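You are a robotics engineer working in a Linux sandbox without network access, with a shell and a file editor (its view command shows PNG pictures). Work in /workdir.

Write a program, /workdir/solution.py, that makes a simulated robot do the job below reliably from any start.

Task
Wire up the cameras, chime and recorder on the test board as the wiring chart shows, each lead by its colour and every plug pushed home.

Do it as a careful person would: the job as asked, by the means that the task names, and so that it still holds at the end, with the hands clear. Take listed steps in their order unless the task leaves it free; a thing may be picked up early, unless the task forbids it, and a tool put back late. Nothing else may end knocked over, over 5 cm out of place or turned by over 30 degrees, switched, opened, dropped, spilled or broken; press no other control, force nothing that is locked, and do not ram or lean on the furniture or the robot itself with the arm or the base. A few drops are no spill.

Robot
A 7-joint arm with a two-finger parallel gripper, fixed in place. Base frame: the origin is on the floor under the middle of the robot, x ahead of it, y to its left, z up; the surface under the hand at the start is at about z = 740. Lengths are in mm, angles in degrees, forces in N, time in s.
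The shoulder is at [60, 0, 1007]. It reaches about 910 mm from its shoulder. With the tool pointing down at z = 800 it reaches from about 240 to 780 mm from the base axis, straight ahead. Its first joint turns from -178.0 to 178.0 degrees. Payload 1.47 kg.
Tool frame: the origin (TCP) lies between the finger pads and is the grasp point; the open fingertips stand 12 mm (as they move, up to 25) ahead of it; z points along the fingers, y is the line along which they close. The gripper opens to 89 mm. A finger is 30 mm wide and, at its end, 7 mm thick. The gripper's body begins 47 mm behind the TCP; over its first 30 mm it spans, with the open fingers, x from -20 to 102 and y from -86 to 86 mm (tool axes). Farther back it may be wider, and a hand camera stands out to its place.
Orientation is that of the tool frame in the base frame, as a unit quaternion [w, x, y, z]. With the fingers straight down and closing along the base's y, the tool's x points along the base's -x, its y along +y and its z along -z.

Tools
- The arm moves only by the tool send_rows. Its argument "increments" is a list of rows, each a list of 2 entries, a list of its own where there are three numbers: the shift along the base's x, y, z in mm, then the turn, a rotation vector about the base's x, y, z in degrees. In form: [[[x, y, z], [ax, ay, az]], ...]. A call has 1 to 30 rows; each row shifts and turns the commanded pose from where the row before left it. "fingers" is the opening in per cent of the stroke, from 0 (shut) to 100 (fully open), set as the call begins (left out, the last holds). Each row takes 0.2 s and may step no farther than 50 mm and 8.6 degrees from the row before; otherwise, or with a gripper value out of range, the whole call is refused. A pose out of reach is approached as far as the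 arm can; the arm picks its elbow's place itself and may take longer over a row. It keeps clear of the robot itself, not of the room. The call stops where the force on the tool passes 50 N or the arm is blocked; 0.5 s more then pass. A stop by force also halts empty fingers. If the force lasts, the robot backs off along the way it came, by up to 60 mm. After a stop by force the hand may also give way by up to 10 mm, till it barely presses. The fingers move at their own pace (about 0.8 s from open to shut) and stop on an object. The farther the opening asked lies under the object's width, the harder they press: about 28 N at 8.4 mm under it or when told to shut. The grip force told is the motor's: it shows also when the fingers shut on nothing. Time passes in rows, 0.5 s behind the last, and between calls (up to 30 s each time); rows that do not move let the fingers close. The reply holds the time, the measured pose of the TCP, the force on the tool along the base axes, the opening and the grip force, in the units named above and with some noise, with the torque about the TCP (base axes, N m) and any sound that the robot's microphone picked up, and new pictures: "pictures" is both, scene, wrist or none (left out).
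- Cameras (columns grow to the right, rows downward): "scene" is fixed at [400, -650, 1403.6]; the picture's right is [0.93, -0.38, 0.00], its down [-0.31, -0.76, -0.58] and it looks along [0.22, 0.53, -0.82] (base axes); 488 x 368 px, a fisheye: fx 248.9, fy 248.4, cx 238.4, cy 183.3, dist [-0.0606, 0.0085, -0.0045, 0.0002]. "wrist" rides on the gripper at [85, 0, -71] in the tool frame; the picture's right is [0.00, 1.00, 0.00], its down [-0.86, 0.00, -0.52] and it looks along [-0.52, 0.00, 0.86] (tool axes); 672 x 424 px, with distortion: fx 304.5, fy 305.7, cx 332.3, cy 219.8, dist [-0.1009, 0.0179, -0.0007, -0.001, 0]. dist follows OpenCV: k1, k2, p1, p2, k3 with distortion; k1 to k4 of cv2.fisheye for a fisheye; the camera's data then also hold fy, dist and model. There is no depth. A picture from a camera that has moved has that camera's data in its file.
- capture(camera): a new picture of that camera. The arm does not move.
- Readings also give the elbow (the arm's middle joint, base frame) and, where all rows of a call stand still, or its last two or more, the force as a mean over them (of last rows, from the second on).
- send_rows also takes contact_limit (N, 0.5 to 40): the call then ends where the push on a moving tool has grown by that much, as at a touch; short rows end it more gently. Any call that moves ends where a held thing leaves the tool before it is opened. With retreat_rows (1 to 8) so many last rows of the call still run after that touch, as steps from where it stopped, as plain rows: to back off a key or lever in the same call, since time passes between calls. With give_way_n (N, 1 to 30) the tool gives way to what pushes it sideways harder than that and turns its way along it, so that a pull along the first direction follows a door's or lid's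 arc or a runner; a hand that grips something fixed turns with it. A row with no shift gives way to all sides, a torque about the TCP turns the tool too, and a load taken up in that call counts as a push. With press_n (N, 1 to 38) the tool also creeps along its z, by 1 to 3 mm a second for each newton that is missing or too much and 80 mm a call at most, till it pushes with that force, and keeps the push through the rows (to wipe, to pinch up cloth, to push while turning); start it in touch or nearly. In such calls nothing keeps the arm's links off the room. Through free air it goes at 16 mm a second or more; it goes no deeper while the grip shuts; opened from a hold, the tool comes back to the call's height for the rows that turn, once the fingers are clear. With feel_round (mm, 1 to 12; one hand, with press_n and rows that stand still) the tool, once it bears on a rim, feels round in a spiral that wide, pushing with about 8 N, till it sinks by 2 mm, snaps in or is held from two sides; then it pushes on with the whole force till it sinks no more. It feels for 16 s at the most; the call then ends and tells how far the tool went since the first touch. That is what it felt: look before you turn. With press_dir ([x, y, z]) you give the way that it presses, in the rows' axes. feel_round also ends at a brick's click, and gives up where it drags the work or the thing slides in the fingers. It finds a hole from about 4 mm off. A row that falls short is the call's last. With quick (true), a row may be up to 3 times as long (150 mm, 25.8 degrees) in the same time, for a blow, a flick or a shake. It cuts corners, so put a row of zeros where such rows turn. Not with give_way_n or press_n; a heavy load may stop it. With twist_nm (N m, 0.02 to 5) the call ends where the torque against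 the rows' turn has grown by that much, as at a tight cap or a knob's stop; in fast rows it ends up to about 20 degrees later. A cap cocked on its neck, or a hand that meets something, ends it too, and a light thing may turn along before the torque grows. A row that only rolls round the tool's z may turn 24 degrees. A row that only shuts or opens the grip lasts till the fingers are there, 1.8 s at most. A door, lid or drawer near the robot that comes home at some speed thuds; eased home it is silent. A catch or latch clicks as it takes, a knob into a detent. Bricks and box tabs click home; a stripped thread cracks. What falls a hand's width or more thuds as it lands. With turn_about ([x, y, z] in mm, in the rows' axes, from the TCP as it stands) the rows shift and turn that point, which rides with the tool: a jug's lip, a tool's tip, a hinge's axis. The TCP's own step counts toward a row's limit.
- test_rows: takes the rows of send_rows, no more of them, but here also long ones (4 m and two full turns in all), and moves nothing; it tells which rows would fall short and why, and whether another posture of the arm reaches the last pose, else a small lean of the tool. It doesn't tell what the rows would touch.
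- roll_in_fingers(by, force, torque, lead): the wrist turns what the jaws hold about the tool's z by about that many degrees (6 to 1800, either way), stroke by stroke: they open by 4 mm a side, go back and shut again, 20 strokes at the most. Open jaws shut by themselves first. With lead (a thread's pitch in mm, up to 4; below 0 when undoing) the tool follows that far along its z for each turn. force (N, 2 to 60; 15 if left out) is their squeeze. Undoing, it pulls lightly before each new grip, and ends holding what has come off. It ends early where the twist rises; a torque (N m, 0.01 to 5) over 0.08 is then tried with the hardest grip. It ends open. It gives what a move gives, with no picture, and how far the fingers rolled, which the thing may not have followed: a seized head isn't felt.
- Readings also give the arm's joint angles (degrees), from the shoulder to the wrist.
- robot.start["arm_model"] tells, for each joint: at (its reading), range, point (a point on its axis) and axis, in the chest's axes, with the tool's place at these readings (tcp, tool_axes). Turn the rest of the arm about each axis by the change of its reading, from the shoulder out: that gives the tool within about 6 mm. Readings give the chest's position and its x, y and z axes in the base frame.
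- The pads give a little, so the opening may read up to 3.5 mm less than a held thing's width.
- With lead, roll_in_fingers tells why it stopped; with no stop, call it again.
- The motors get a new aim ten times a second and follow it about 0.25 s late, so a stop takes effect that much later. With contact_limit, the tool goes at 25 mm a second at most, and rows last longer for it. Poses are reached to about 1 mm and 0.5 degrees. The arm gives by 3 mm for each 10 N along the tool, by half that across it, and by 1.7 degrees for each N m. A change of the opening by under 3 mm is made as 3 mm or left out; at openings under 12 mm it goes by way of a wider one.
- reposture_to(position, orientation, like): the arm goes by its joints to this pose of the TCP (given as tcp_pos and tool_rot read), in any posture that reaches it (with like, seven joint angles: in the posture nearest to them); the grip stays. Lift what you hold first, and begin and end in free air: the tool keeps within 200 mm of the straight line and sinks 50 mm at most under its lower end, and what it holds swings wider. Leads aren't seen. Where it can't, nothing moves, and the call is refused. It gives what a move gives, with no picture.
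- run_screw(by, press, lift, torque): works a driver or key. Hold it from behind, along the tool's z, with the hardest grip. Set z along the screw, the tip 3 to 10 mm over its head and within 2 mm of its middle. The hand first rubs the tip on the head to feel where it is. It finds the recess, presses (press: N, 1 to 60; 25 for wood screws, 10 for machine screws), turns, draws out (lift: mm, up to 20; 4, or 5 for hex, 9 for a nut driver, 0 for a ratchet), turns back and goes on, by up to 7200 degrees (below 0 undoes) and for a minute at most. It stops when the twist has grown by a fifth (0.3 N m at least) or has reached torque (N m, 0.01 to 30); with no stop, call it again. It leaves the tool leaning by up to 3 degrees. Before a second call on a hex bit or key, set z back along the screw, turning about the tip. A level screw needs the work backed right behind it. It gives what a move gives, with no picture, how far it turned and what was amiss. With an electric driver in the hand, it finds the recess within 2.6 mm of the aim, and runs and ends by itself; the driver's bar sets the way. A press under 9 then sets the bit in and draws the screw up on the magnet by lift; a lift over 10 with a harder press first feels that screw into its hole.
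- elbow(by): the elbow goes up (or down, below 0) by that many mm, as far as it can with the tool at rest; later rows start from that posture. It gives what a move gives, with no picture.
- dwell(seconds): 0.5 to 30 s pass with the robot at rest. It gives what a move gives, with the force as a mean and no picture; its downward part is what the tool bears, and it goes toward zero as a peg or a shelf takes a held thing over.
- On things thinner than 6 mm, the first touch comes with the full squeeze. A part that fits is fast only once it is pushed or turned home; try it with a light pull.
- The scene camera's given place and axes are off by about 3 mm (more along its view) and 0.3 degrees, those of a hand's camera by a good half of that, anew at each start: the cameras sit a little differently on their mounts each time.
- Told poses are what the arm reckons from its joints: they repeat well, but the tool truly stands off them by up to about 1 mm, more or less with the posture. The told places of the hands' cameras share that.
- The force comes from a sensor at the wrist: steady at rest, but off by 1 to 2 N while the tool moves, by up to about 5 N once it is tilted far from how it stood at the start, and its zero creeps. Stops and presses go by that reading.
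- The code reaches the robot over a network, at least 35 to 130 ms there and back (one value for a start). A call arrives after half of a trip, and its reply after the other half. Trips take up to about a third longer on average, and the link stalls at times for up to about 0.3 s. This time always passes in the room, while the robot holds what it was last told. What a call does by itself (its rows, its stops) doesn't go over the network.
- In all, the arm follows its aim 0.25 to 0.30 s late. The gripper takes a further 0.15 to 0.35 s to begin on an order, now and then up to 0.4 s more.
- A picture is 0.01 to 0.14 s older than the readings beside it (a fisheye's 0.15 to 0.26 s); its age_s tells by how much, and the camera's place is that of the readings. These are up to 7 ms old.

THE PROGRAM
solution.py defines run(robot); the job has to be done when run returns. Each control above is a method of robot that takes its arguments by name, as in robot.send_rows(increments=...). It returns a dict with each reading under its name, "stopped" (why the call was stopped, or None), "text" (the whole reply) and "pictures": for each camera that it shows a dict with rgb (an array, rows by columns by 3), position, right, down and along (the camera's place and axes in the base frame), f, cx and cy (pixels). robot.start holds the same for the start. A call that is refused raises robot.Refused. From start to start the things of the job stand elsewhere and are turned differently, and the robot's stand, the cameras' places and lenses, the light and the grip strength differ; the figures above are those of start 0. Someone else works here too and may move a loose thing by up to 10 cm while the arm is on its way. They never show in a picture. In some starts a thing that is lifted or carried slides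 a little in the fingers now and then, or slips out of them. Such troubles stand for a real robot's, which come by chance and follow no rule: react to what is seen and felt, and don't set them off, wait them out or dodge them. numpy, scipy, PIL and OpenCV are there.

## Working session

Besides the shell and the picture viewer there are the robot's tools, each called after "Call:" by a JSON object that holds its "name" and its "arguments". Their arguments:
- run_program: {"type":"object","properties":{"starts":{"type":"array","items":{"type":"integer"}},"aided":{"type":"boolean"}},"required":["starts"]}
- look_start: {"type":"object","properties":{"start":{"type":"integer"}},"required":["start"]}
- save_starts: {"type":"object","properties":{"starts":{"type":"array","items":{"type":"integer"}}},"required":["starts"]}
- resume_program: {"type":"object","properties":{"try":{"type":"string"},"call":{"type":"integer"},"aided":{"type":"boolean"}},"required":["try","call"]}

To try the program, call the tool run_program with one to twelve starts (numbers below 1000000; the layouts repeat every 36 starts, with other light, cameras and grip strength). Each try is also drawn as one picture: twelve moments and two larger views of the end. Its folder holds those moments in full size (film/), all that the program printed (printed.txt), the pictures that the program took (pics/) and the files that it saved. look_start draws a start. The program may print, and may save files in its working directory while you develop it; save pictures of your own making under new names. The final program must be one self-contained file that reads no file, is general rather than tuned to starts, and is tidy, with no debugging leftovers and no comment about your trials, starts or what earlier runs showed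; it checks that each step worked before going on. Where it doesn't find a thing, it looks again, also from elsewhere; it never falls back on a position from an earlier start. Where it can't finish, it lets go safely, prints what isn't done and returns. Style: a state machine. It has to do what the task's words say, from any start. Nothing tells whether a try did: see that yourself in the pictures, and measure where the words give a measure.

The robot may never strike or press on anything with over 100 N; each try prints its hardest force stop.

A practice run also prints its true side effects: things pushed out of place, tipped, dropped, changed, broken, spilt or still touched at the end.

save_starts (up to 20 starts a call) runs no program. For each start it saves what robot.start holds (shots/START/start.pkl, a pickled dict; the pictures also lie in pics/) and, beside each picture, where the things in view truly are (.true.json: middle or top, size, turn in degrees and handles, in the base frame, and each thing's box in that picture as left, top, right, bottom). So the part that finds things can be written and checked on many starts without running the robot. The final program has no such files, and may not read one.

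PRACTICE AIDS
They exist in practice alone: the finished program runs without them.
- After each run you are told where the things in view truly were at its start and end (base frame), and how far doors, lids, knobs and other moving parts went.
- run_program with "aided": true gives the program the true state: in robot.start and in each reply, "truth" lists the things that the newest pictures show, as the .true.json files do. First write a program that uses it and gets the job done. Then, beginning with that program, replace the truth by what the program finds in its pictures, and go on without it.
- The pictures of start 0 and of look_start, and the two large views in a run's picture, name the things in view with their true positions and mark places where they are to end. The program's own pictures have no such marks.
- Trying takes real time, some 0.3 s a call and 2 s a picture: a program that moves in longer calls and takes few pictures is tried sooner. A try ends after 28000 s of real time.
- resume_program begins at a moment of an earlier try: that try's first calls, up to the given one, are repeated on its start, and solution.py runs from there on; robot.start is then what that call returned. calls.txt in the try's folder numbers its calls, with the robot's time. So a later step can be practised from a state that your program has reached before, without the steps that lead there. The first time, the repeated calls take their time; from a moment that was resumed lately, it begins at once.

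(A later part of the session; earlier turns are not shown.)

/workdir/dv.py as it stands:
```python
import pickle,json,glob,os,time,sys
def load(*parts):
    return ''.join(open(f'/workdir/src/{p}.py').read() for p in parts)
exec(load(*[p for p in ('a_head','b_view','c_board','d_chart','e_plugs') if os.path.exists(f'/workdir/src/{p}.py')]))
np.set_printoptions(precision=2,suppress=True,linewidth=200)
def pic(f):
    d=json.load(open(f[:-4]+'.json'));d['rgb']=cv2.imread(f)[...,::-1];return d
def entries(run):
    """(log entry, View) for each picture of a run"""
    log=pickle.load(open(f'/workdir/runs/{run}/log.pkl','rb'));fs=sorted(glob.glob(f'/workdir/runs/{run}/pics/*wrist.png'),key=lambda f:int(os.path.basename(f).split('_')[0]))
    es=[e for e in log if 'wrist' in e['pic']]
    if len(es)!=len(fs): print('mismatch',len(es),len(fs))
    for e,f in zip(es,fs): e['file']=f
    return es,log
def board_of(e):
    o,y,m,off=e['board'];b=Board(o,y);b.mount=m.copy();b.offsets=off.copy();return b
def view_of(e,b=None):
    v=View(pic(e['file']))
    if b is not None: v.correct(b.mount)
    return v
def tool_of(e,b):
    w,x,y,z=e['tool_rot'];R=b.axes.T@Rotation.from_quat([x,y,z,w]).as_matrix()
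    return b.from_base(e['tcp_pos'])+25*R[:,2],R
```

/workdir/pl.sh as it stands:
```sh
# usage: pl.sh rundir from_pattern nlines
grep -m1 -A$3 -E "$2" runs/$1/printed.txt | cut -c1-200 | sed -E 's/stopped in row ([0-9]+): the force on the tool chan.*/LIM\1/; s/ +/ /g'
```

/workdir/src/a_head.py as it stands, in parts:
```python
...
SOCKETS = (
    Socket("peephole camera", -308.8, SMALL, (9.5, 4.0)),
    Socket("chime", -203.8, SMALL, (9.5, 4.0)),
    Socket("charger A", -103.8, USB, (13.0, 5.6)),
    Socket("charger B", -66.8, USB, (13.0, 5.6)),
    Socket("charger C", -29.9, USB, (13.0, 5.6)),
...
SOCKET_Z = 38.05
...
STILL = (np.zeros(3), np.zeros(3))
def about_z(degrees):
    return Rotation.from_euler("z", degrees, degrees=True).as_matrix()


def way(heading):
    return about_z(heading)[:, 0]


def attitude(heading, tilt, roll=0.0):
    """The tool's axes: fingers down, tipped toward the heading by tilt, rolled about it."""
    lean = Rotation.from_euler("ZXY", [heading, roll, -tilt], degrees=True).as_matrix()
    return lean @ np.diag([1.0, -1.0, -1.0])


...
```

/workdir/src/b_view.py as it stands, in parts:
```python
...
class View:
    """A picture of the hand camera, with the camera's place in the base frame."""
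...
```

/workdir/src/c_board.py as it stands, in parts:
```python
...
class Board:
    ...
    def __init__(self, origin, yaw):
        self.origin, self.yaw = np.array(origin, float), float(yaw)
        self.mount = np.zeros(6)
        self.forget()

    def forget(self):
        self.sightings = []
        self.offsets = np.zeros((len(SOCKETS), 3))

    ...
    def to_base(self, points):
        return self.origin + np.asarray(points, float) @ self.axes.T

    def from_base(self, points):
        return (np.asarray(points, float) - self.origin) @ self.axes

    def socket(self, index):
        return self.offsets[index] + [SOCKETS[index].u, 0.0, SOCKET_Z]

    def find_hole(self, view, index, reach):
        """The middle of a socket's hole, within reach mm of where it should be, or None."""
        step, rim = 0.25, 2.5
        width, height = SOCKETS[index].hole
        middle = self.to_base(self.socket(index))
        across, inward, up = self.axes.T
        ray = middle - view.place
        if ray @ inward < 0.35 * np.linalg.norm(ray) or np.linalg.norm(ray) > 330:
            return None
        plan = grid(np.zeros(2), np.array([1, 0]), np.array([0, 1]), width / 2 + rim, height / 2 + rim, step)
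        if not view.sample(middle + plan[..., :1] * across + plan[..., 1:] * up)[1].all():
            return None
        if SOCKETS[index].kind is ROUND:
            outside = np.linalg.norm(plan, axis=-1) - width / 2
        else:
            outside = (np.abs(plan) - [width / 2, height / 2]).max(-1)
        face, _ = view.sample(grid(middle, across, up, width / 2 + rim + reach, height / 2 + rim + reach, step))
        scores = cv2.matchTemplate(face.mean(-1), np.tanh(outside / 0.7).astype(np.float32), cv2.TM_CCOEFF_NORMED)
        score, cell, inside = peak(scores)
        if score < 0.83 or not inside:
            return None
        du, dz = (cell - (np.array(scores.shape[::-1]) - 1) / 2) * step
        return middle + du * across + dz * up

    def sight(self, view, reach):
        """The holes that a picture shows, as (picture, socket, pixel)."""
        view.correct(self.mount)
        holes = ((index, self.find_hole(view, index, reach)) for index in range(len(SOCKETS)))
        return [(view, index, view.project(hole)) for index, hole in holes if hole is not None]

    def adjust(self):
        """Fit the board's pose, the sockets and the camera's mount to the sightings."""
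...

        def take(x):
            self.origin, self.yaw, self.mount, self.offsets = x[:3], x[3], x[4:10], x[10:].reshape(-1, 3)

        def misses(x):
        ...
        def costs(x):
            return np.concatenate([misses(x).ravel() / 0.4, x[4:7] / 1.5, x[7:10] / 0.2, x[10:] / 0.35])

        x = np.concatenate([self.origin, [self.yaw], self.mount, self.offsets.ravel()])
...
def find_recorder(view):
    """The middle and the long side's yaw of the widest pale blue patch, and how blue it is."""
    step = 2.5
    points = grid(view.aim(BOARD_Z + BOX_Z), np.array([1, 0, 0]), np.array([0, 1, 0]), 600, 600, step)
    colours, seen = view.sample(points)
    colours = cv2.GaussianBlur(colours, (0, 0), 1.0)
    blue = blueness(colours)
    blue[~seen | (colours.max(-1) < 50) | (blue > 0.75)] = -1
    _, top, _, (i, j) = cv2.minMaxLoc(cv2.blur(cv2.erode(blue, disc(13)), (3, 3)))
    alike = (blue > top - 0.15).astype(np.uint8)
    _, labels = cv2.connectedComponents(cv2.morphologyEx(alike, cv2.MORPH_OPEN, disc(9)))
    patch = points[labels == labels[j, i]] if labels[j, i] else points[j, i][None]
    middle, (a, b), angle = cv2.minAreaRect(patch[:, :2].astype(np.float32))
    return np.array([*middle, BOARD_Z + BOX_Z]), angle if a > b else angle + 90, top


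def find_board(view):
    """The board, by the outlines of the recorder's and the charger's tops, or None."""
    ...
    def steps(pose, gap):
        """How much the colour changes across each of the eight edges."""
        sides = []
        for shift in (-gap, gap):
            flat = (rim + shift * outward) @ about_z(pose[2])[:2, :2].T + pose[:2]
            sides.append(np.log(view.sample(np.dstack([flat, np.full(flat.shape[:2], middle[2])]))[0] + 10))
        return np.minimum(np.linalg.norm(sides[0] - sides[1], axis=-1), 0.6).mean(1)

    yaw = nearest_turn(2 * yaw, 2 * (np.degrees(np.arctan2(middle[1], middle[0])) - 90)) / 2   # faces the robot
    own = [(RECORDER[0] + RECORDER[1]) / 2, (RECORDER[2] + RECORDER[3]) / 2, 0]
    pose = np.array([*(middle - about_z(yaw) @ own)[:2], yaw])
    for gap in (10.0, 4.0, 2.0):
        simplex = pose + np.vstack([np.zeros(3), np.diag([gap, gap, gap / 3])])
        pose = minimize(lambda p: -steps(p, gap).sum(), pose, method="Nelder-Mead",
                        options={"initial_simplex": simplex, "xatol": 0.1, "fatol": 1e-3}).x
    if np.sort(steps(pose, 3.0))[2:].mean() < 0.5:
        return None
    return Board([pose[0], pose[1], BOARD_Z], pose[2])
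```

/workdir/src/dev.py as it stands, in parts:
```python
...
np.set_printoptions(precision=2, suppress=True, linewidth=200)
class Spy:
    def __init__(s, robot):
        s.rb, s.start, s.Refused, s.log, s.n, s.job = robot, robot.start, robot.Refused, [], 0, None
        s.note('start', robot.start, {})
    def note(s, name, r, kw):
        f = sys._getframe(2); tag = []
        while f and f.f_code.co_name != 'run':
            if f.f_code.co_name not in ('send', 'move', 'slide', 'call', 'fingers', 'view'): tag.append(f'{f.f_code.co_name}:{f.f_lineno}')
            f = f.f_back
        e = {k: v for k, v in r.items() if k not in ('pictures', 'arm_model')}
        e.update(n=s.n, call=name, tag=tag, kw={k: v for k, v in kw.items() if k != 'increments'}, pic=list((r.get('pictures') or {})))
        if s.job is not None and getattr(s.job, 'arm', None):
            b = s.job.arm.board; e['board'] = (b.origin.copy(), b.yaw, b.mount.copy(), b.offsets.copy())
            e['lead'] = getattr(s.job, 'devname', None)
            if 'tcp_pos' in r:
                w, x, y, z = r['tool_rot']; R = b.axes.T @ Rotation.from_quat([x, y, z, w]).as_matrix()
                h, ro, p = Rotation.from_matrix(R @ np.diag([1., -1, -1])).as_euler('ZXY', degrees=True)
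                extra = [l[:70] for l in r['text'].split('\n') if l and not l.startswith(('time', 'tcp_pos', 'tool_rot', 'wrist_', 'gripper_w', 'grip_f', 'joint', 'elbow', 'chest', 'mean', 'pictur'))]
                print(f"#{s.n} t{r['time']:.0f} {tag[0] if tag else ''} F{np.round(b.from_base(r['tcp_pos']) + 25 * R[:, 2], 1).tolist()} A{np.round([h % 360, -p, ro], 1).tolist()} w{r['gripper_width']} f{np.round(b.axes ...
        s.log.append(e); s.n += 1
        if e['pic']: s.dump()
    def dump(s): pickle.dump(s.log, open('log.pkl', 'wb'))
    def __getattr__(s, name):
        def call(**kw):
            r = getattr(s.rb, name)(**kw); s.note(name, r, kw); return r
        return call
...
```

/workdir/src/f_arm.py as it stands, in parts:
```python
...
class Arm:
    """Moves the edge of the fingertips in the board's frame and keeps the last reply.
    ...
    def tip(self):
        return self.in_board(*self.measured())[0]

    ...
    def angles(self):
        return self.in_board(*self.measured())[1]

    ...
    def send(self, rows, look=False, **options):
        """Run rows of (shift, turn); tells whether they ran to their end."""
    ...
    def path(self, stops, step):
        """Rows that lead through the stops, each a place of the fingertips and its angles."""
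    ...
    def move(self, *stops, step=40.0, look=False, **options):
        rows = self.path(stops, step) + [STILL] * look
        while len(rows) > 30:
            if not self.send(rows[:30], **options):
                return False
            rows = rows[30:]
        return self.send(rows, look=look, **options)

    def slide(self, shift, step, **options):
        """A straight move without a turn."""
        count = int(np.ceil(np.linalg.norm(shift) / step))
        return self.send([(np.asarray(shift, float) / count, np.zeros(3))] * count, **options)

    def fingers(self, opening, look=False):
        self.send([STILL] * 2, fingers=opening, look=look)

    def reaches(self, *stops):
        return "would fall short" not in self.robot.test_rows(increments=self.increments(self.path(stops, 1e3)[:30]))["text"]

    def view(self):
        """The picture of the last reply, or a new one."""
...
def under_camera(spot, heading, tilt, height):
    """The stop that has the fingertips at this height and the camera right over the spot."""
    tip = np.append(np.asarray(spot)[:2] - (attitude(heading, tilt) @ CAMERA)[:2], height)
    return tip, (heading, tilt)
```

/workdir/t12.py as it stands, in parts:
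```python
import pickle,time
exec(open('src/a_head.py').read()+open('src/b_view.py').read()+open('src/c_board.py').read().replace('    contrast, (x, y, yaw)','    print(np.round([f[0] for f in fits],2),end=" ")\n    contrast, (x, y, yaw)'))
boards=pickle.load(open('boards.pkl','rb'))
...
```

View /workdir/tmp/a.png

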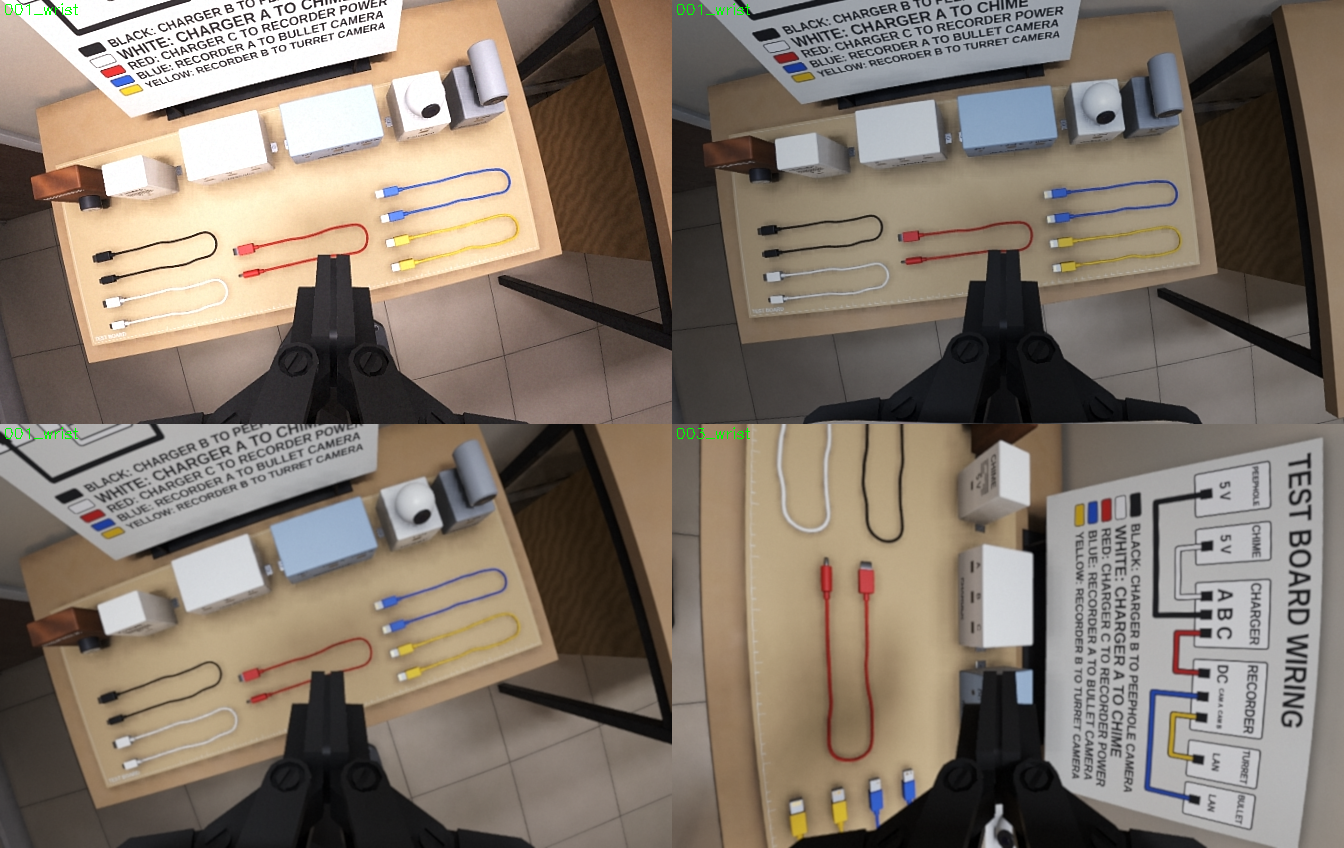

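```bash
cd /workdir; python - <<'E'
s=open('src/c_board.py').read()
s=s.replace("if np.sort(steps(pose, 3.0))[2:].mean() < 0.5:","if np.sort(steps(pose, 3.0))[2:].mean() < 0.15:")
s=s.replace("alike = (blue > top - 0.15)","alike = (blue > top - 0.12)")
s=s.replace("""        self.mount = np.zeros(6)
        self.forget()""","""        self.mount = np.zeros(6)
        self.felt = []                       # points of the board's top that the fingers touched
        self.forget()""")
s=s.replace("""    def find_hole(""","""    def floor(self, u):
        \"\"\"The height of the board's top as the fingers felt it.\"\"\"
        if not self.felt:
            return 0.0
        points = np.array(sorted(self.from_base(self.felt).tolist()))
        return np.interp(u, points[:, 0], points[:, 2])

    def find_hole(""")
s=s.replace("""            return np.concatenate([misses(x).ravel() / 0.4, x[4:7] / 1.5, x[7:10] / 0.2, x[10:] / 0.35])
""","""            return np.concatenate([misses(x).ravel() / 0.4, (x[2] - heights) / 0.2,
                                   x[4:7] / [1.5, 1.5, 3.0], x[7:10] / 0.2, x[10:] / 0.35])
""")
s=s.replace("""        def take(x):""","""        heights = np.array([point[2] for point in self.felt])

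        def take(x):""")
open('src/c_board.py','w').write(s)
s=open('src/dev.py').read()
s=s.replace("class Spy:","_out = open('dev.txt', 'w', buffering=1); _print = print\ndef print(*a, **k): _print(*a, **k, file=_out)\nclass Spy:")
s=s.replace("l[:70] for l in","l.replace('the force on the tool changed by as much as was asked','LIM').replace('stopped in ','')[:110] for l in")
open('src/dev.py','w').write(s)
E
sed -i 's/printed.txt/dev.txt/' pl.sh
cat > src/g_aided.py <<'E'
class Job:
    def __init__(self, robot):
        self.robot=robot;self.arm=Arm(robot)
    def run(self):
        import os
        start=int(os.getcwd().split('start')[-1]) if 'start' in os.getcwd() else 0
        V={16:0,10:0,20:0,32:1,4:1,1:1,38:2,7:2,3:2}.get(start,start%3);print('VARIANT',V,os.getcwd())
        arm=self.arm
        middle,_,_=find_recorder(arm.view())
        az=np.degrees(np.arctan2(middle[1],middle[0]))
        arm.move(under_camera(middle-120*way(az),az,31,370),look=True,fingers=0)
        board=find_board(arm.view());print('board',board.origin,board.yaw);arm.board=board
        arm.move(([0,-130,260],(180,28,-38)),look=True)
        arm.move(([40,-150,135],(180,15)),look=True,fingers=32)
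        board.sightings+=board.sight(arm.view(),12);print([n[1] for n in board.sightings]);board.adjust();print('board',board.origin,board.yaw)
        s,c=np.sin(np.radians(12)),np.cos(np.radians(12))
        A=(90,12)
        for u,f in ((-50,28),(233,28),(-205,30)):
            arm.move(([u,-40,70],A),([u,-40,13],A))
            arm.slide([0,0,-20],2.5,contact_limit=3)
            board.felt.append(board.to_base(arm.tip-[0,0,15*s]))
            arm.move(([u,-25,18],A))
            arm.slide([0,64,0],4,contact_limit=f);v=arm.tip[1]+14;print('face',v)
            arm.move((arm.tip+[0,-25,0],A),(arm.tip+[0,-35,50],A))
            if u==-50: board.origin=board.to_base([0,v,0])
        arm.move(under_camera([0,-70],90,31,330),look=True)
        felt=board.felt
        board=find_board(arm.view());print('board',board.origin,board.yaw);arm.board=board;board.felt=felt;board.origin[2]=np.mean(felt,0)[2]
        for u,h in ((-205,0),(35,0),(245,0),(235,180),(20,180),(-225,180)):
            arm.move(([u,-120,70],(h,12)),look=True)
            new=board.sight(arm.view(),10);print([n[1] for n in new]);board.sightings+=new
        m=board.adjust();print('BA',board.origin,board.yaw,board.mount,np.sort(m)[[len(m)//2,-2,-1]])
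        print(board.from_base(felt)[:,2])
        for name,u0,v0,si in (('red usb',-82,-115,4),('red round',-82,-155,5),('black usb',-331,-75,3),('black small',-331,-115,0),('white usb',-331,-155,2),('white small',-331,-195,1),
            ('yellow',165,-155,8),('yellow',165,-195,7),('blue',165,-75,9),('blue',220,-115,6))[::1]:
          for attempt in range(3):
            self.devname=(name,si);kind=SOCKETS[si].kind;print('=====',name,SOCKETS[si].name)
            tilt=[5,5,3,3,3,3,3,3,12,12][si]
            while tilt<22 and not arm.reaches(([SOCKETS[si].u,-3,38],(90,tilt))): tilt+=2
            print('tilt',tilt)
            s,c=np.sin(np.radians(tilt)),np.cos(np.radians(tilt))
            def truth():
                C=[(board.from_base(t['centre']),t) for t in arm.reply['truth'] if name in t['name'] and 'plug' in t['name']]
                C=[cc for cc in C if cc[0][2]<20]
                if not C: return None,None
                q,t=min(C,key=lambda cc:np.linalg.norm(cc[0][:2]-[u0,v0]));print('truth',q,t.get('yaw'),t.get('tilt'))
                return q,(t['yaw']+90-board.yaw-90)%180+90
            def held():
                for t in arm.reply['truth']:
                    if name in t['name'] and 'plug' in t['name']:
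                        q=board.from_base(t['centre'])
                        if np.linalg.norm(q-arm.tip)<30: print('hand',(attitude(arm.angles[0],0).T@(q-arm.tip)).round(1),round((t['yaw']+90-board.yaw-arm.angles[0]+90)%180-90),t.get('tilt'))
            spot,head=np.array([u0,v0,0.]),180
            for k in range(3):
                arm.move(under_camera(spot,head,12,60),look=True,fingers=32)
                board.sightings+=board.sight(arm.view(),3)
                q,h=truth()
                if q is None:
                    arm.move(under_camera(np.array([u0/2,-130,0]),180,20,350),look=True);q,h=truth()
                    if q is None: return
                done=np.linalg.norm((q-spot)[:2])<15
                spot,head=q,h
                if done: break
            m=board.adjust();print('BA',board.origin,board.yaw,board.mount,board.offsets[si],np.sort(m)[[len(m)//2,-2,-1]])
            d=way(head);A=(head,tilt);L=kind.nose+kind.body+kind.boot
            back=2.5+15*c
            F=q+d*(L/2-kind.nose-back);F[2]=15*s+board.floor(F[0])
            arm.move((F+[0,0,35],A),(F+[0,0,18],A),look=True);truth()
            arm.move((F+[0,0,6],A))
            arm.slide([0,0,-10],2,contact_limit=3);rise=arm.tip[2]-F[2]
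            print('touch above floor',rise)
            if rise<1.5: rise=0
            arm.fingers(0,look=True);held()
            G=board.socket(si)+[0,-back,0];G[2]=board.floor(G[0])+15*s+SOCKET_Z-kind.height/2+rise
            w=arm.width
            arm.move((arm.tip+[0,0,45],A),step=15,look=True);held()
            A=(90,tilt)
            arm.move(([G[0],-100,G[2]+10],A),step=25,look=True);held()
            if arm.width<w-3:
                print('LOST');arm.move((arm.tip+[0,-30,60],A),look=True,fingers=32);continue
            def rep(tag):
                print('res',tag,'sh',round(G[1]-arm.tip[1],1),'SNAP' if 'snap' in arm.heard else '','off',(arm.tip-G)[[0,2]].round(1),'dt',round(arm.angles[1]-tilt,1));return 'snap' in arm.heard
            def pre(): arm.move((G+[0,-kind.nose-12,0],A),(G+[0,-kind.nose-3,0],A),step=15)
            def feel(): arm.send([STILL]*3,press_n=22,press_dir=np.array([0,1.,0]),feel_round=3,turn_about=25*attitude(*A)[:,2]+[0,back+kind.nose,0]);return rep('feel')
            pre();ok=False
            if V==0:
                arm.slide([0,30,0],3,contact_limit=22);ok=rep('plain')
            if V==2:
                arm.slide([0,12,0],3,contact_limit=5);rep('enter')
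                arm.send([(np.array([0,3,.5]),np.array([.25,0,0]))]*8,contact_limit=22);ok=rep('comp')
            for k in range(2):
                if ok: break
                if V!=1 or k: pre()
                ok=feel()
            arm.fingers(30)
            arm.move((arm.tip+[0,-5,40],A),under_camera(np.array([G[0],-25,0]),90,12,75),look=True)
            break
        arm.move(under_camera(np.array([0,-90,0]),90,31,300),look=True)
E
cat > sm.sh <<'E'
for d in /workdir/runs/$1_*; do echo "######## $(basename $d) $(grep VARIANT $d/dev.txt | cut -c1-10)"; grep -E "^(=====|res|touch|LOST|tilt|face)" $d/dev.txt | sed -E 's/touch above floor (.{4}).*/T\1/; s/face (.{4}).*/face\1/; s/ +/ /g; s/res //; s/recorder|charger|camera//' | tr '\n' '|' | sed 's/=====/\n/g'; echo; grep BA $d/dev.txt | sed -n '$p'; done
E
sh build.sh src/a_head.py src/b_view.py src/c_board.py src/f_arm.py src/g_aided.py src/dev.py; python - <<'E'
import sys;sys.path.insert(0,'/workdir')
from dv import *
b=find_board(View(pic('/workdir/runs/012_start10/pics/001_wrist.png')));print(b.origin,b.yaw,np.array([465,378,0])+about_z(-46)@[0,61,0])
E
```

```text
[645.66 273.78 748.  ] -45.660698092239116 [508.88 420.37   0.  ]
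```

Call:
{"name": "run_program", "arguments": {"starts": [16,10,20,32,4,1,38,7,3], "aided": true}}

```text
start 16: the program ran to its end; ended at 319 s after 165 calls; force stops 0; side effects: none; picture: runs/013_start16/film.png
truly, at the start (base frame, mm): black lead middle [262.0, 618.0, 750.0]; white lead middle [203.0, 563.0, 750.0]; red lead middle [404.0, 408.0, 750.0]; red usb plug middle [340.0, 506.0, 752.0], turned 43.0 degrees; red round plug middle [311.0, 478.0, 753.0], turned 43.0 degrees; blue lead middle [603.0, 254.0, 751.0]; blue network plug middle [538.0, 353.0, 754.0], turned 43.0 degrees; blue network plug middle [509.0, 325.0, 754.0], turned 43.0 degrees; yellow lead middle [545.0, 199.0, 751.0]; yellow network plug middle [480.0, 298.0, 754.0], turned 43.0 degrees; yellow network plug middle [451.0, 271.0, 754.0], turned 43.0 degrees; test board middle [436.0, 483.0, 799.0], turned -47.0 degrees
truly, at the end (base frame, mm): black lead middle [308.0, 585.0, 756.0]; black usb plug middle [443.0, 579.0, 786.0], turned -45.0 degrees; black small usb plug middle [278.0, 749.0, 752.0], turned -20.0 degrees; white lead middle [306.0, 560.0, 767.0]; white usb plug middle [417.0, 605.0, 786.0], turned -45.0 degrees; white small usb plug middle [346.0, 676.0, 786.0], turned -45.0 degrees; red lead middle [474.0, 440.0, 766.0]; red usb plug middle [469.0, 553.0, 786.0], turned -45.0 degrees; red round plug middle [526.0, 496.0, 786.0], turned -46.0 degrees; blue lead middle [599.0, 311.0, 764.0]; blue network plug middle [721.0, 305.0, 786.0], turned -45.0 degrees; blue network plug middle [558.0, 460.0, 785.0], turned -45.0 degrees; yellow lead middle [605.0, 308.0, 762.0]; yellow network plug middle [658.0, 369.0, 786.0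], turned -45.0 degrees; yellow network plug middle [594.0, 432.0, 786.0], turned -45.0 degrees; test board middle [456.0, 496.0, 799.0], turned -45.0 degrees
truly, parts that move: light switch rocker turns from -7 (shut) to 7 (open) degrees: 7 at the start, 7 to 7 on the way, 7 at the end

start 10: the program crashed; ended at 12 s after 3 calls; force stops 0; side effects: none; picture: runs/013_start10/film.png
truly, at the start (base frame, mm): black lead middle [288.0, 510.0, 750.0]; black usb plug middle [222.0, 606.0, 752.0], turned 44.0 degrees; black small usb plug middle [194.0, 578.0, 752.0], turned 44.0 degrees; white lead middle [231.0, 454.0, 750.0]; white usb plug middle [165.0, 550.0, 752.0], turned 44.0 degrees; red lead middle [434.0, 302.0, 750.0]; red usb plug middle [368.0, 399.0, 752.0], turned 44.0 degrees; red round plug middle [339.0, 371.0, 753.0], turned 44.0 degrees; blue lead middle [636.0, 152.0, 751.0]; blue network plug middle [569.0, 249.0, 754.0], turned 44.0 degrees; blue network plug middle [540.0, 221.0, 754.0], turned 44.0 degrees; yellow lead middle [579.0, 96.0, 751.0]; yellow network plug middle [512.0, 194.0, 754.0], turned 44.0 degrees; yellow network plug middle [483.0, 166.0, 754.0], turned 44.0 degrees
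truly, at the end (base frame, mm): black lead middle [288.0, 510.0, 750.0]; black usb plug middle [222.0, 606.0, 752.0], turned 44.0 degrees; black small usb plug middle [194.0, 578.0, 752.0], turned 44.0 degrees; white lead middle [231.0, 454.0, 750.0]; white usb plug middle [165.0, 550.0, 752.0], turned 44.0 degrees; red lead middle [434.0, 302.0, 750.0]; red usb plug middle [368.0, 399.0, 752.0], turned 44.0 degrees; red round plug middle [339.0, 371.0, 753.0], turned 44.0 degrees; blue lead middle [636.0, 152.0, 751.0]; blue network plug middle [569.0, 249.0, 754.0], turned 44.0 degrees; blue network plug middle [540.0, 221.0, 754.0], turned 44.0 degrees; yellow lead middle [579.0, 96.0, 751.0]; yellow network plug middle [512.0, 194.0, 754.0], turned 44.0 degrees; yellow network plug middle [483.0, 166.0, 754.0], turned 44.0 degrees; test board middle [465.0, 378.0, 799.0], turned -46.0 degrees
s_main
  File "<frozen runpy>", line 88, in _run_code
  File "solution.py", line 522, in run
    try: job.run()
         ~~~~~~~^^
  File "solution.py", line 403, in run
    board.sightings+=board.sight(arm.view(),12);print([n[1] for n in board.sightings]);board.adjust();print('board',board.origin,board.yaw)
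                                                                                       ~~~~~~~~~~~~^^
  File "solution.py", line 222, in adjust
    x = least_squares(costs, x, loss="soft_l1", f_scale=2.0, x_scale="jac", max_nfev=30).x
        ~~~~~~~~~~~~~^^^^^^^^^^^^^^^^^^^^^^^^^^^^^^^^^^^^^^^^^^^^^^^^^^^^^^^^^^^^^^^^^^^
    return func(*args, **kwargs)
    vector_fun = VectorFunction(
        fun_wrapped,
    ...<6 lines>...
        workers=workers
    )
    self._update_fun()
    ~~~~~~~~~~~~~~~~^^
    self.f = self.fun_wrapped(xp_copy(self.x))
             ~~~~~~~~~~~~~~~~^^^^^^^^^^^^^^^^^
    return np.atleast_1d(self.fun(x))
                         ~~~~~~~~^^^
    return self.f(x, *self.args, **self.kwargs)
           ~~~~~~^^^^^^^^^^^^^^^^^^^^^^^^^^^^^^
  File "solution.py", line 218, in costs
    return np.concatenate([misses(x).ravel() / 0.4, (x[2] - heights) / 0.2,
                           ~~~~~~^^^
  File "solution.py", line 215, in misses
    return np.concatenate(found)
           ~~~~~~~~~~~~~~^^^^^^^
ValueError: need at least one array to concatenate

start 20: the program ran to its end; ended at 305 s after 155 calls; force stops 0; side effects: none; picture: runs/013_start20/film.png
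truly, at the start (base frame, mm): black lead middle [267.0, 408.0, 750.0]; black usb plug middle [202.0, 504.0, 752.0], turned 44.0 degrees; black small usb plug middle [173.0, 476.0, 752.0], turned 44.0 degrees; white lead middle [209.0, 352.0, 750.0]; white usb plug middle [144.0, 448.0, 752.0], turned 44.0 degrees; white small usb plug middle [115.0, 420.0, 752.0], turned 44.0 degrees; red lead middle [411.0, 199.0, 750.0]; red usb plug middle [346.0, 296.0, 752.0], turned 44.0 degrees; red round plug middle [317.0, 268.0, 753.0], turned 44.0 degrees; blue lead middle [613.0, 48.0, 751.0]; blue network plug middle [546.0, 146.0, 754.0], turned 44.0 degrees; blue network plug middle [518.0, 118.0, 754.0], turned 44.0 degrees; yellow lead middle [555.0, -8.0, 751.0]; yellow network plug middle [489.0, 90.0, 754.0], turned 44.0 degrees; yellow network plug middle [460.0, 62.0, 754.0], turned 44.0 degrees; light switch rocker middle [449.0, 661.0, 1193.0], turned to 7.0 degrees (shut -7.0, open 7.0)
truly, at the end (base frame, mm): black lead middle [300.0, 380.0, 764.0]; black usb plug middle [444.0, 366.0, 786.0], turned -45.0 degrees; black small usb plug middle [273.0, 537.0, 786.0], turned -45.0 degrees; white lead middle [307.0, 347.0, 767.0]; white usb plug middle [418.0, 392.0, 786.0], turned -45.0 degrees; white small usb plug middle [347.0, 463.0, 786.0], turned -45.0 degrees; red lead middle [476.0, 227.0, 767.0]; red usb plug middle [470.0, 340.0, 786.0], turned -45.0 degrees; red round plug middle [527.0, 283.0, 786.0], turned -46.0 degrees; blue lead middle [596.0, 96.0, 764.0]; blue network plug middle [722.0, 92.0, 786.0], turned -45.0 degrees; blue network plug middle [560.0, 247.0, 786.0], turned -45.0 degrees; yellow lead middle [604.0, 96.0, 763.0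]; yellow network plug middle [658.0, 156.0, 786.0], turned -45.0 degrees; yellow network plug middle [595.0, 220.0, 786.0], turned -45.0 degrees; test board middle [457.0, 283.0, 799.0], turned -45.0 degrees
truly, parts that move: light switch rocker turns from -7 (shut) to 7 (open) degrees: 7 at the start, 7 to 7 on the way, 7 at the end

start 32: the program ran to its end; ended at 336 s after 155 calls; force stops 0; side effects: none; picture: runs/013_start32/film.png
truly, at the start (base frame, mm): black lead middle [197.0, 625.0, 750.0]; white lead middle [139.0, 570.0, 750.0]; red lead middle [341.0, 417.0, 750.0]; red usb plug middle [276.0, 513.0, 752.0], turned 44.0 degrees; red round plug middle [247.0, 486.0, 753.0], turned 44.0 degrees; blue lead middle [542.0, 265.0, 751.0]; blue network plug middle [476.0, 363.0, 754.0], turned 44.0 degrees; blue network plug middle [447.0, 335.0, 754.0], turned 44.0 degrees; yellow lead middle [485.0, 210.0, 751.0]; yellow network plug middle [418.0, 308.0, 754.0], turned 44.0 degrees; yellow network plug middle [389.0, 280.0, 754.0], turned 44.0 degrees; test board middle [373.0, 492.0, 799.0], turned -46.0 degrees
truly, at the end (base frame, mm): black lead middle [230.0, 592.0, 756.0]; black usb plug middle [370.0, 581.0, 786.0], turned -45.0 degrees; black small usb plug middle [201.0, 754.0, 753.0], turned -31.0 degrees; white lead middle [233.0, 562.0, 767.0]; white usb plug middle [344.0, 607.0, 786.0], turned -45.0 degrees; white small usb plug middle [273.0, 678.0, 786.0], turned -45.0 degrees; red lead middle [402.0, 442.0, 767.0]; red usb plug middle [397.0, 555.0, 786.0], turned -45.0 degrees; red round plug middle [454.0, 498.0, 786.0], turned -45.0 degrees; blue lead middle [528.0, 316.0, 764.0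]; blue network plug middle [648.0, 307.0, 786.0], turned -45.0 degrees; blue network plug middle [490.0, 466.0, 786.0], turned -45.0 degrees; yellow lead middle [533.0, 311.0, 762.0]; yellow network plug middle [585.0, 371.0, 786.0], turned -45.0 degrees; yellow network plug middle [521.0, 434.0, 786.0], turned -44.0 degrees; test board middle [384.0, 498.0, 799.0], turned -45.0 degrees

start 4: the program ran to its end; ended at 352 s after 157 calls; force stops 0; side effects: none; picture: runs/013_start4/film.png
truly, at the start (base frame, mm): black lead middle [366.0, 490.0, 750.0]; black usb plug middle [299.0, 585.0, 752.0], turned 45.0 degrees; black small usb plug middle [271.0, 557.0, 752.0], turned 45.0 degrees; white lead middle [309.0, 434.0, 750.0]; white usb plug middle [243.0, 529.0, 752.0], turned 45.0 degrees; white small usb plug middle [214.0, 500.0, 752.0], turned 45.0 degrees; red lead middle [514.0, 285.0, 750.0]; red usb plug middle [447.0, 380.0, 752.0], turned 45.0 degrees; red round plug middle [419.0, 352.0, 753.0], turned 45.0 degrees; blue lead middle [719.0, 137.0, 751.0]; blue network plug middle [650.0, 233.0, 754.0], turned 45.0 degrees; blue network plug middle [622.0, 205.0, 754.0], turned 45.0 degrees; yellow lead middle [662.0, 80.0, 751.0]; yellow network plug middle [594.0, 177.0, 754.0], turned 45.0 degrees; yellow network plug middle [565.0, 149.0, 754.0], turned 45.0 degrees; test board middle [545.0, 360.0, 799.0], turned -45.0 degrees
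truly, at the end (base frame, mm): black lead middle [412.0, 480.0, 764.0]; black usb plug middle [556.0, 466.0, 786.0], turned -45.0 degrees; black small usb plug middle [385.0, 637.0, 786.0], turned -45.0 degrees; white lead middle [419.0, 447.0, 766.0]; white usb plug middle [530.0, 492.0, 786.0], turned -45.0 degrees; white small usb plug middle [459.0, 563.0, 786.0], turned -45.0 degrees; red lead middle [588.0, 327.0, 767.0]; red usb plug middle [582.0, 440.0, 786.0], turned -45.0 degrees; red round plug middle [640.0, 383.0, 786.0], turned -46.0 degrees; blue lead middle [710.0, 199.0, 765.0]; blue network plug middle [834.0, 192.0, 786.0], turned -45.0 degrees; blue network plug middle [676.0, 351.0, 786.0], turned -45.0 degrees; yellow lead middle [718.0, 194.0, 763.0]; yellow network plug middle [770.0, 256.0, 786.0], turned -45.0 degrees; yellow network plug middle [707.0, 319.0, 786.0], turned -45.0 degrees; test board middle [569.0, 383.0, 799.0], turned -45.0 degrees
truly, parts that move: light switch rocker turns from -7 (shut) to 7 (open) degrees: 7 at the start, 7 to 7 on the way, 7 at the end

start 1: the program ran to its end; ended at 325 s after 151 calls; force stops 0; side effects: none; picture: runs/013_start1/film.png
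truly, at the start (base frame, mm): black lead middle [234.0, 571.0, 750.0]; black usb plug middle [168.0, 667.0, 752.0], turned 45.0 degrees; black small usb plug middle [140.0, 639.0, 752.0], turned 45.0 degrees; white lead middle [177.0, 515.0, 750.0]; white usb plug middle [111.0, 611.0, 752.0], turned 45.0 degrees; white small usb plug middle [83.0, 582.0, 752.0], turned 45.0 degrees; red lead middle [381.0, 365.0, 750.0]; red usb plug middle [315.0, 461.0, 752.0], turned 45.0 degrees; red round plug middle [286.0, 433.0, 753.0], turned 45.0 degrees; blue lead middle [585.0, 216.0, 751.0]; blue network plug middle [517.0, 313.0, 754.0], turned 45.0 degrees; blue network plug middle [488.0, 285.0, 754.0], turned 45.0 degrees; yellow lead middle [527.0, 160.0, 751.0]; yellow network plug middle [460.0, 257.0, 754.0], turned 45.0 degrees; yellow network plug middle [431.0, 229.0, 754.0], turned 45.0 degrees
truly, at the end (base frame, mm): black lead middle [269.0, 549.0, 764.0]; black usb plug middle [415.0, 535.0, 786.0], turned -45.0 degrees; black small usb plug middle [243.0, 705.0, 786.0], turned -45.0 degrees; white lead middle [277.0, 516.0, 767.0]; white usb plug middle [389.0, 561.0, 786.0], turned -45.0 degrees; white small usb plug middle [318.0, 631.0, 786.0], turned -45.0 degrees; red lead middle [447.0, 397.0, 767.0]; red usb plug middle [441.0, 509.0, 786.0], turned -45.0 degrees; red round plug middle [499.0, 452.0, 786.0], turned -45.0 degrees; blue lead middle [568.0, 266.0, 764.0]; blue network plug middle [694.0, 262.0, 786.0], turned -45.0 degrees; blue network plug middle [535.0, 420.0, 785.0], turned -45.0 degrees; yellow lead middle [576.0, 264.0, 763.0]; yellow network plug middle [630.0, 326.0, 786.0], turned -45.0 degrees; yellow network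 plug middle [567.0, 389.0, 786.0], turned -44.0 degrees; test board middle [429.0, 452.0, 799.0], turned -45.0 degrees
truly, parts that move: light switch rocker turns from -7 (shut) to 7 (open) degrees: 7 at the start, 7 to 7 on the way, 7 at the end

start 38: the program ran to its end; ended at 309 s after 167 calls; force stops 0; side effects: none; picture: runs/013_start38/film.png
truly, at the start (base frame, mm): black lead middle [278.0, 612.0, 750.0]; black usb plug middle [214.0, 708.0, 752.0], turned 43.0 degrees; white lead middle [219.0, 557.0, 750.0]; white usb plug middle [155.0, 654.0, 752.0], turned 43.0 degrees; white small usb plug middle [126.0, 626.0, 752.0], turned 43.0 degrees; red lead middle [420.0, 402.0, 750.0]; red usb plug middle [356.0, 499.0, 752.0], turned 43.0 degrees; red round plug middle [327.0, 472.0, 753.0], turned 43.0 degrees; blue lead middle [620.0, 248.0, 751.0]; blue network plug middle [554.0, 347.0, 754.0], turned 43.0 degrees; blue network plug middle [525.0, 319.0, 754.0], turned 43.0 degrees; yellow lead middle [561.0, 193.0, 751.0]; yellow network plug middle [496.0, 292.0, 754.0], turned 43.0 degrees; yellow network plug middle [467.0, 264.0, 754.0], turned 43.0 degrees; test board middle [452.0, 477.0, 799.0], turned -47.0 degrees
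truly, at the end (base frame, mm): black lead middle [310.0, 582.0, 764.0]; black usb plug middle [454.0, 568.0, 786.0], turned -45.0 degrees; black small usb plug middle [283.0, 739.0, 786.0], turned -45.0 degrees; white lead middle [317.0, 548.0, 767.0]; white usb plug middle [428.0, 594.0, 786.0], turned -45.0 degrees; white small usb plug middle [357.0, 665.0, 786.0], turned -45.0 degrees; red lead middle [486.0, 429.0, 767.0]; red usb plug middle [480.0, 542.0, 786.0], turned -45.0 degrees; red round plug middle [538.0, 485.0, 786.0], turned -46.0 degrees; blue lead middle [613.0, 305.0, 764.0]; blue network plug middle [732.0, 294.0, 786.0], turned -45.0 degrees; blue network plug middle [574.0, 453.0, 786.0], turned -45.0 degrees; yellow lead middle [616.0, 298.0, 762.0]; yellow network plug middle [668.0, 358.0, 786.0], turned -45.0 degrees; yellow network plug middle [605.0, 421.0, 786.0], turned -44.0 degrees; test board middle [467.0, 485.0, 799.0], turned -45.0 degrees

start 7: the program ran to its end; ended at 290 s after 159 calls; force stops 0; side effects: none; picture: runs/013_start7/film.png
truly, at the start (base frame, mm): black lead middle [225.0, 428.0, 750.0]; white lead middle [168.0, 372.0, 750.0]; red lead middle [372.0, 222.0, 750.0]; red usb plug middle [306.0, 317.0, 752.0], turned 45.0 degrees; red round plug middle [277.0, 289.0, 753.0], turned 45.0 degrees; blue lead middle [576.0, 73.0, 751.0]; blue network plug middle [508.0, 170.0, 754.0], turned 45.0 degrees; blue network plug middle [479.0, 142.0, 754.0], turned 45.0 degrees; yellow lead middle [518.0, 16.0, 751.0]; yellow network plug middle [451.0, 113.0, 754.0], turned 45.0 degrees; yellow network plug middle [422.0, 85.0, 754.0], turned 45.0 degrees; test board middle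 [403.0, 297.0, 799.0], turned -45.0 degrees; light switch rocker middle [413.0, 696.0, 1193.0], turned to 7.0 degrees (shut -7.0, open 7.0)
truly, at the end (base frame, mm): black lead middle [266.0, 412.0, 763.0]; black usb plug middle [411.0, 399.0, 786.0], turned -45.0 degrees; black small usb plug middle [240.0, 569.0, 786.0], turned -42.0 degrees; white lead middle [274.0, 379.0, 767.0]; white usb plug middle [385.0, 425.0, 786.0], turned -45.0 degrees; white small usb plug middle [314.0, 496.0, 786.0], turned -45.0 degrees; red lead middle [442.0, 260.0, 767.0]; red usb plug middle [437.0, 373.0, 786.0], turned -45.0 degrees; red round plug middle [494.0, 316.0, 786.0], turned -45.0 degrees; blue lead middle [567.0, 134.0, 764.0]; blue network plug middle [689.0, 125.0, 786.0], turned -45.0 degrees; blue network plug middle [530.0, 284.0, 786.0], turned -45.0 degrees; yellow lead middle [571.0, 129.0, 761.0]; yellow network plug middle [625.0, 189.0, 786.0], turned -45.0 degrees; yellow network plug middle [561.0, 253.0, 786.0], turned -45.0 degrees; test board middle [424.0, 316.0, 799.0], turned -45.0 degrees
truly, parts that move: light switch rocker turns from -7 (shut) to 7 (open) degrees: 7 at the start, 7 to 7 on the way, 7 at the end

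start 3: the program ran to its end; ended at 337 s after 167 calls; force stops 0; side effects: none; picture: runs/013_start3/film.png
truly, at the start (base frame, mm): black lead middle [316.0, 507.0, 750.0]; white lead middle [260.0, 451.0, 750.0]; white usb plug middle [193.0, 546.0, 752.0], turned 45.0 degrees; red lead middle [464.0, 301.0, 750.0]; red usb plug middle [398.0, 397.0, 752.0], turned 45.0 degrees; red round plug middle [369.0, 369.0, 753.0], turned 45.0 degrees; blue lead middle [668.0, 152.0, 751.0]; blue network plug middle [600.0, 249.0, 754.0], turned 45.0 degrees; blue network plug middle [572.0, 221.0, 754.0], turned 45.0 degrees; yellow lead middle [611.0, 96.0, 751.0]; yellow network plug middle [543.0, 193.0, 754.0], turned 45.0 degrees; yellow network plug middle [515.0, 165.0, 754.0], turned 45.0 degrees
truly, at the end (base frame, mm): black lead middle [341.0, 480.0, 764.0]; black usb plug middle [487.0, 464.0, 786.0], turned -45.0 degrees; black small usb plug middle [316.0, 635.0, 786.0], turned -45.0 degrees; white lead middle [349.0, 446.0, 767.0]; white usb plug middle [461.0, 490.0, 786.0], turned -45.0 degrees; white small usb plug middle [390.0, 561.0, 786.0], turned -45.0 degrees; red lead middle [519.0, 326.0, 767.0]; red usb plug middle [514.0, 438.0, 786.0], turned -45.0 degrees; red round plug middle [571.0, 381.0, 786.0], turned -46.0 degrees; blue lead middle [641.0, 196.0, 765.0]; blue network plug middle [765.0, 190.0, 786.0], turned -45.0 degrees; blue network plug middle [604.0, 345.0, 785.0], turned -45.0 degrees; yellow lead middle [644.0, 196.0, 765.0]; yellow network plug middle [702.0, 254.0, 786.0], turned -45.0 degrees; yellow network plug middle [638.0, 318.0, 786.0], turned -45.0 degrees; test board middle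 [500.0, 381.0, 799.0], turned -45.0 degrees
```

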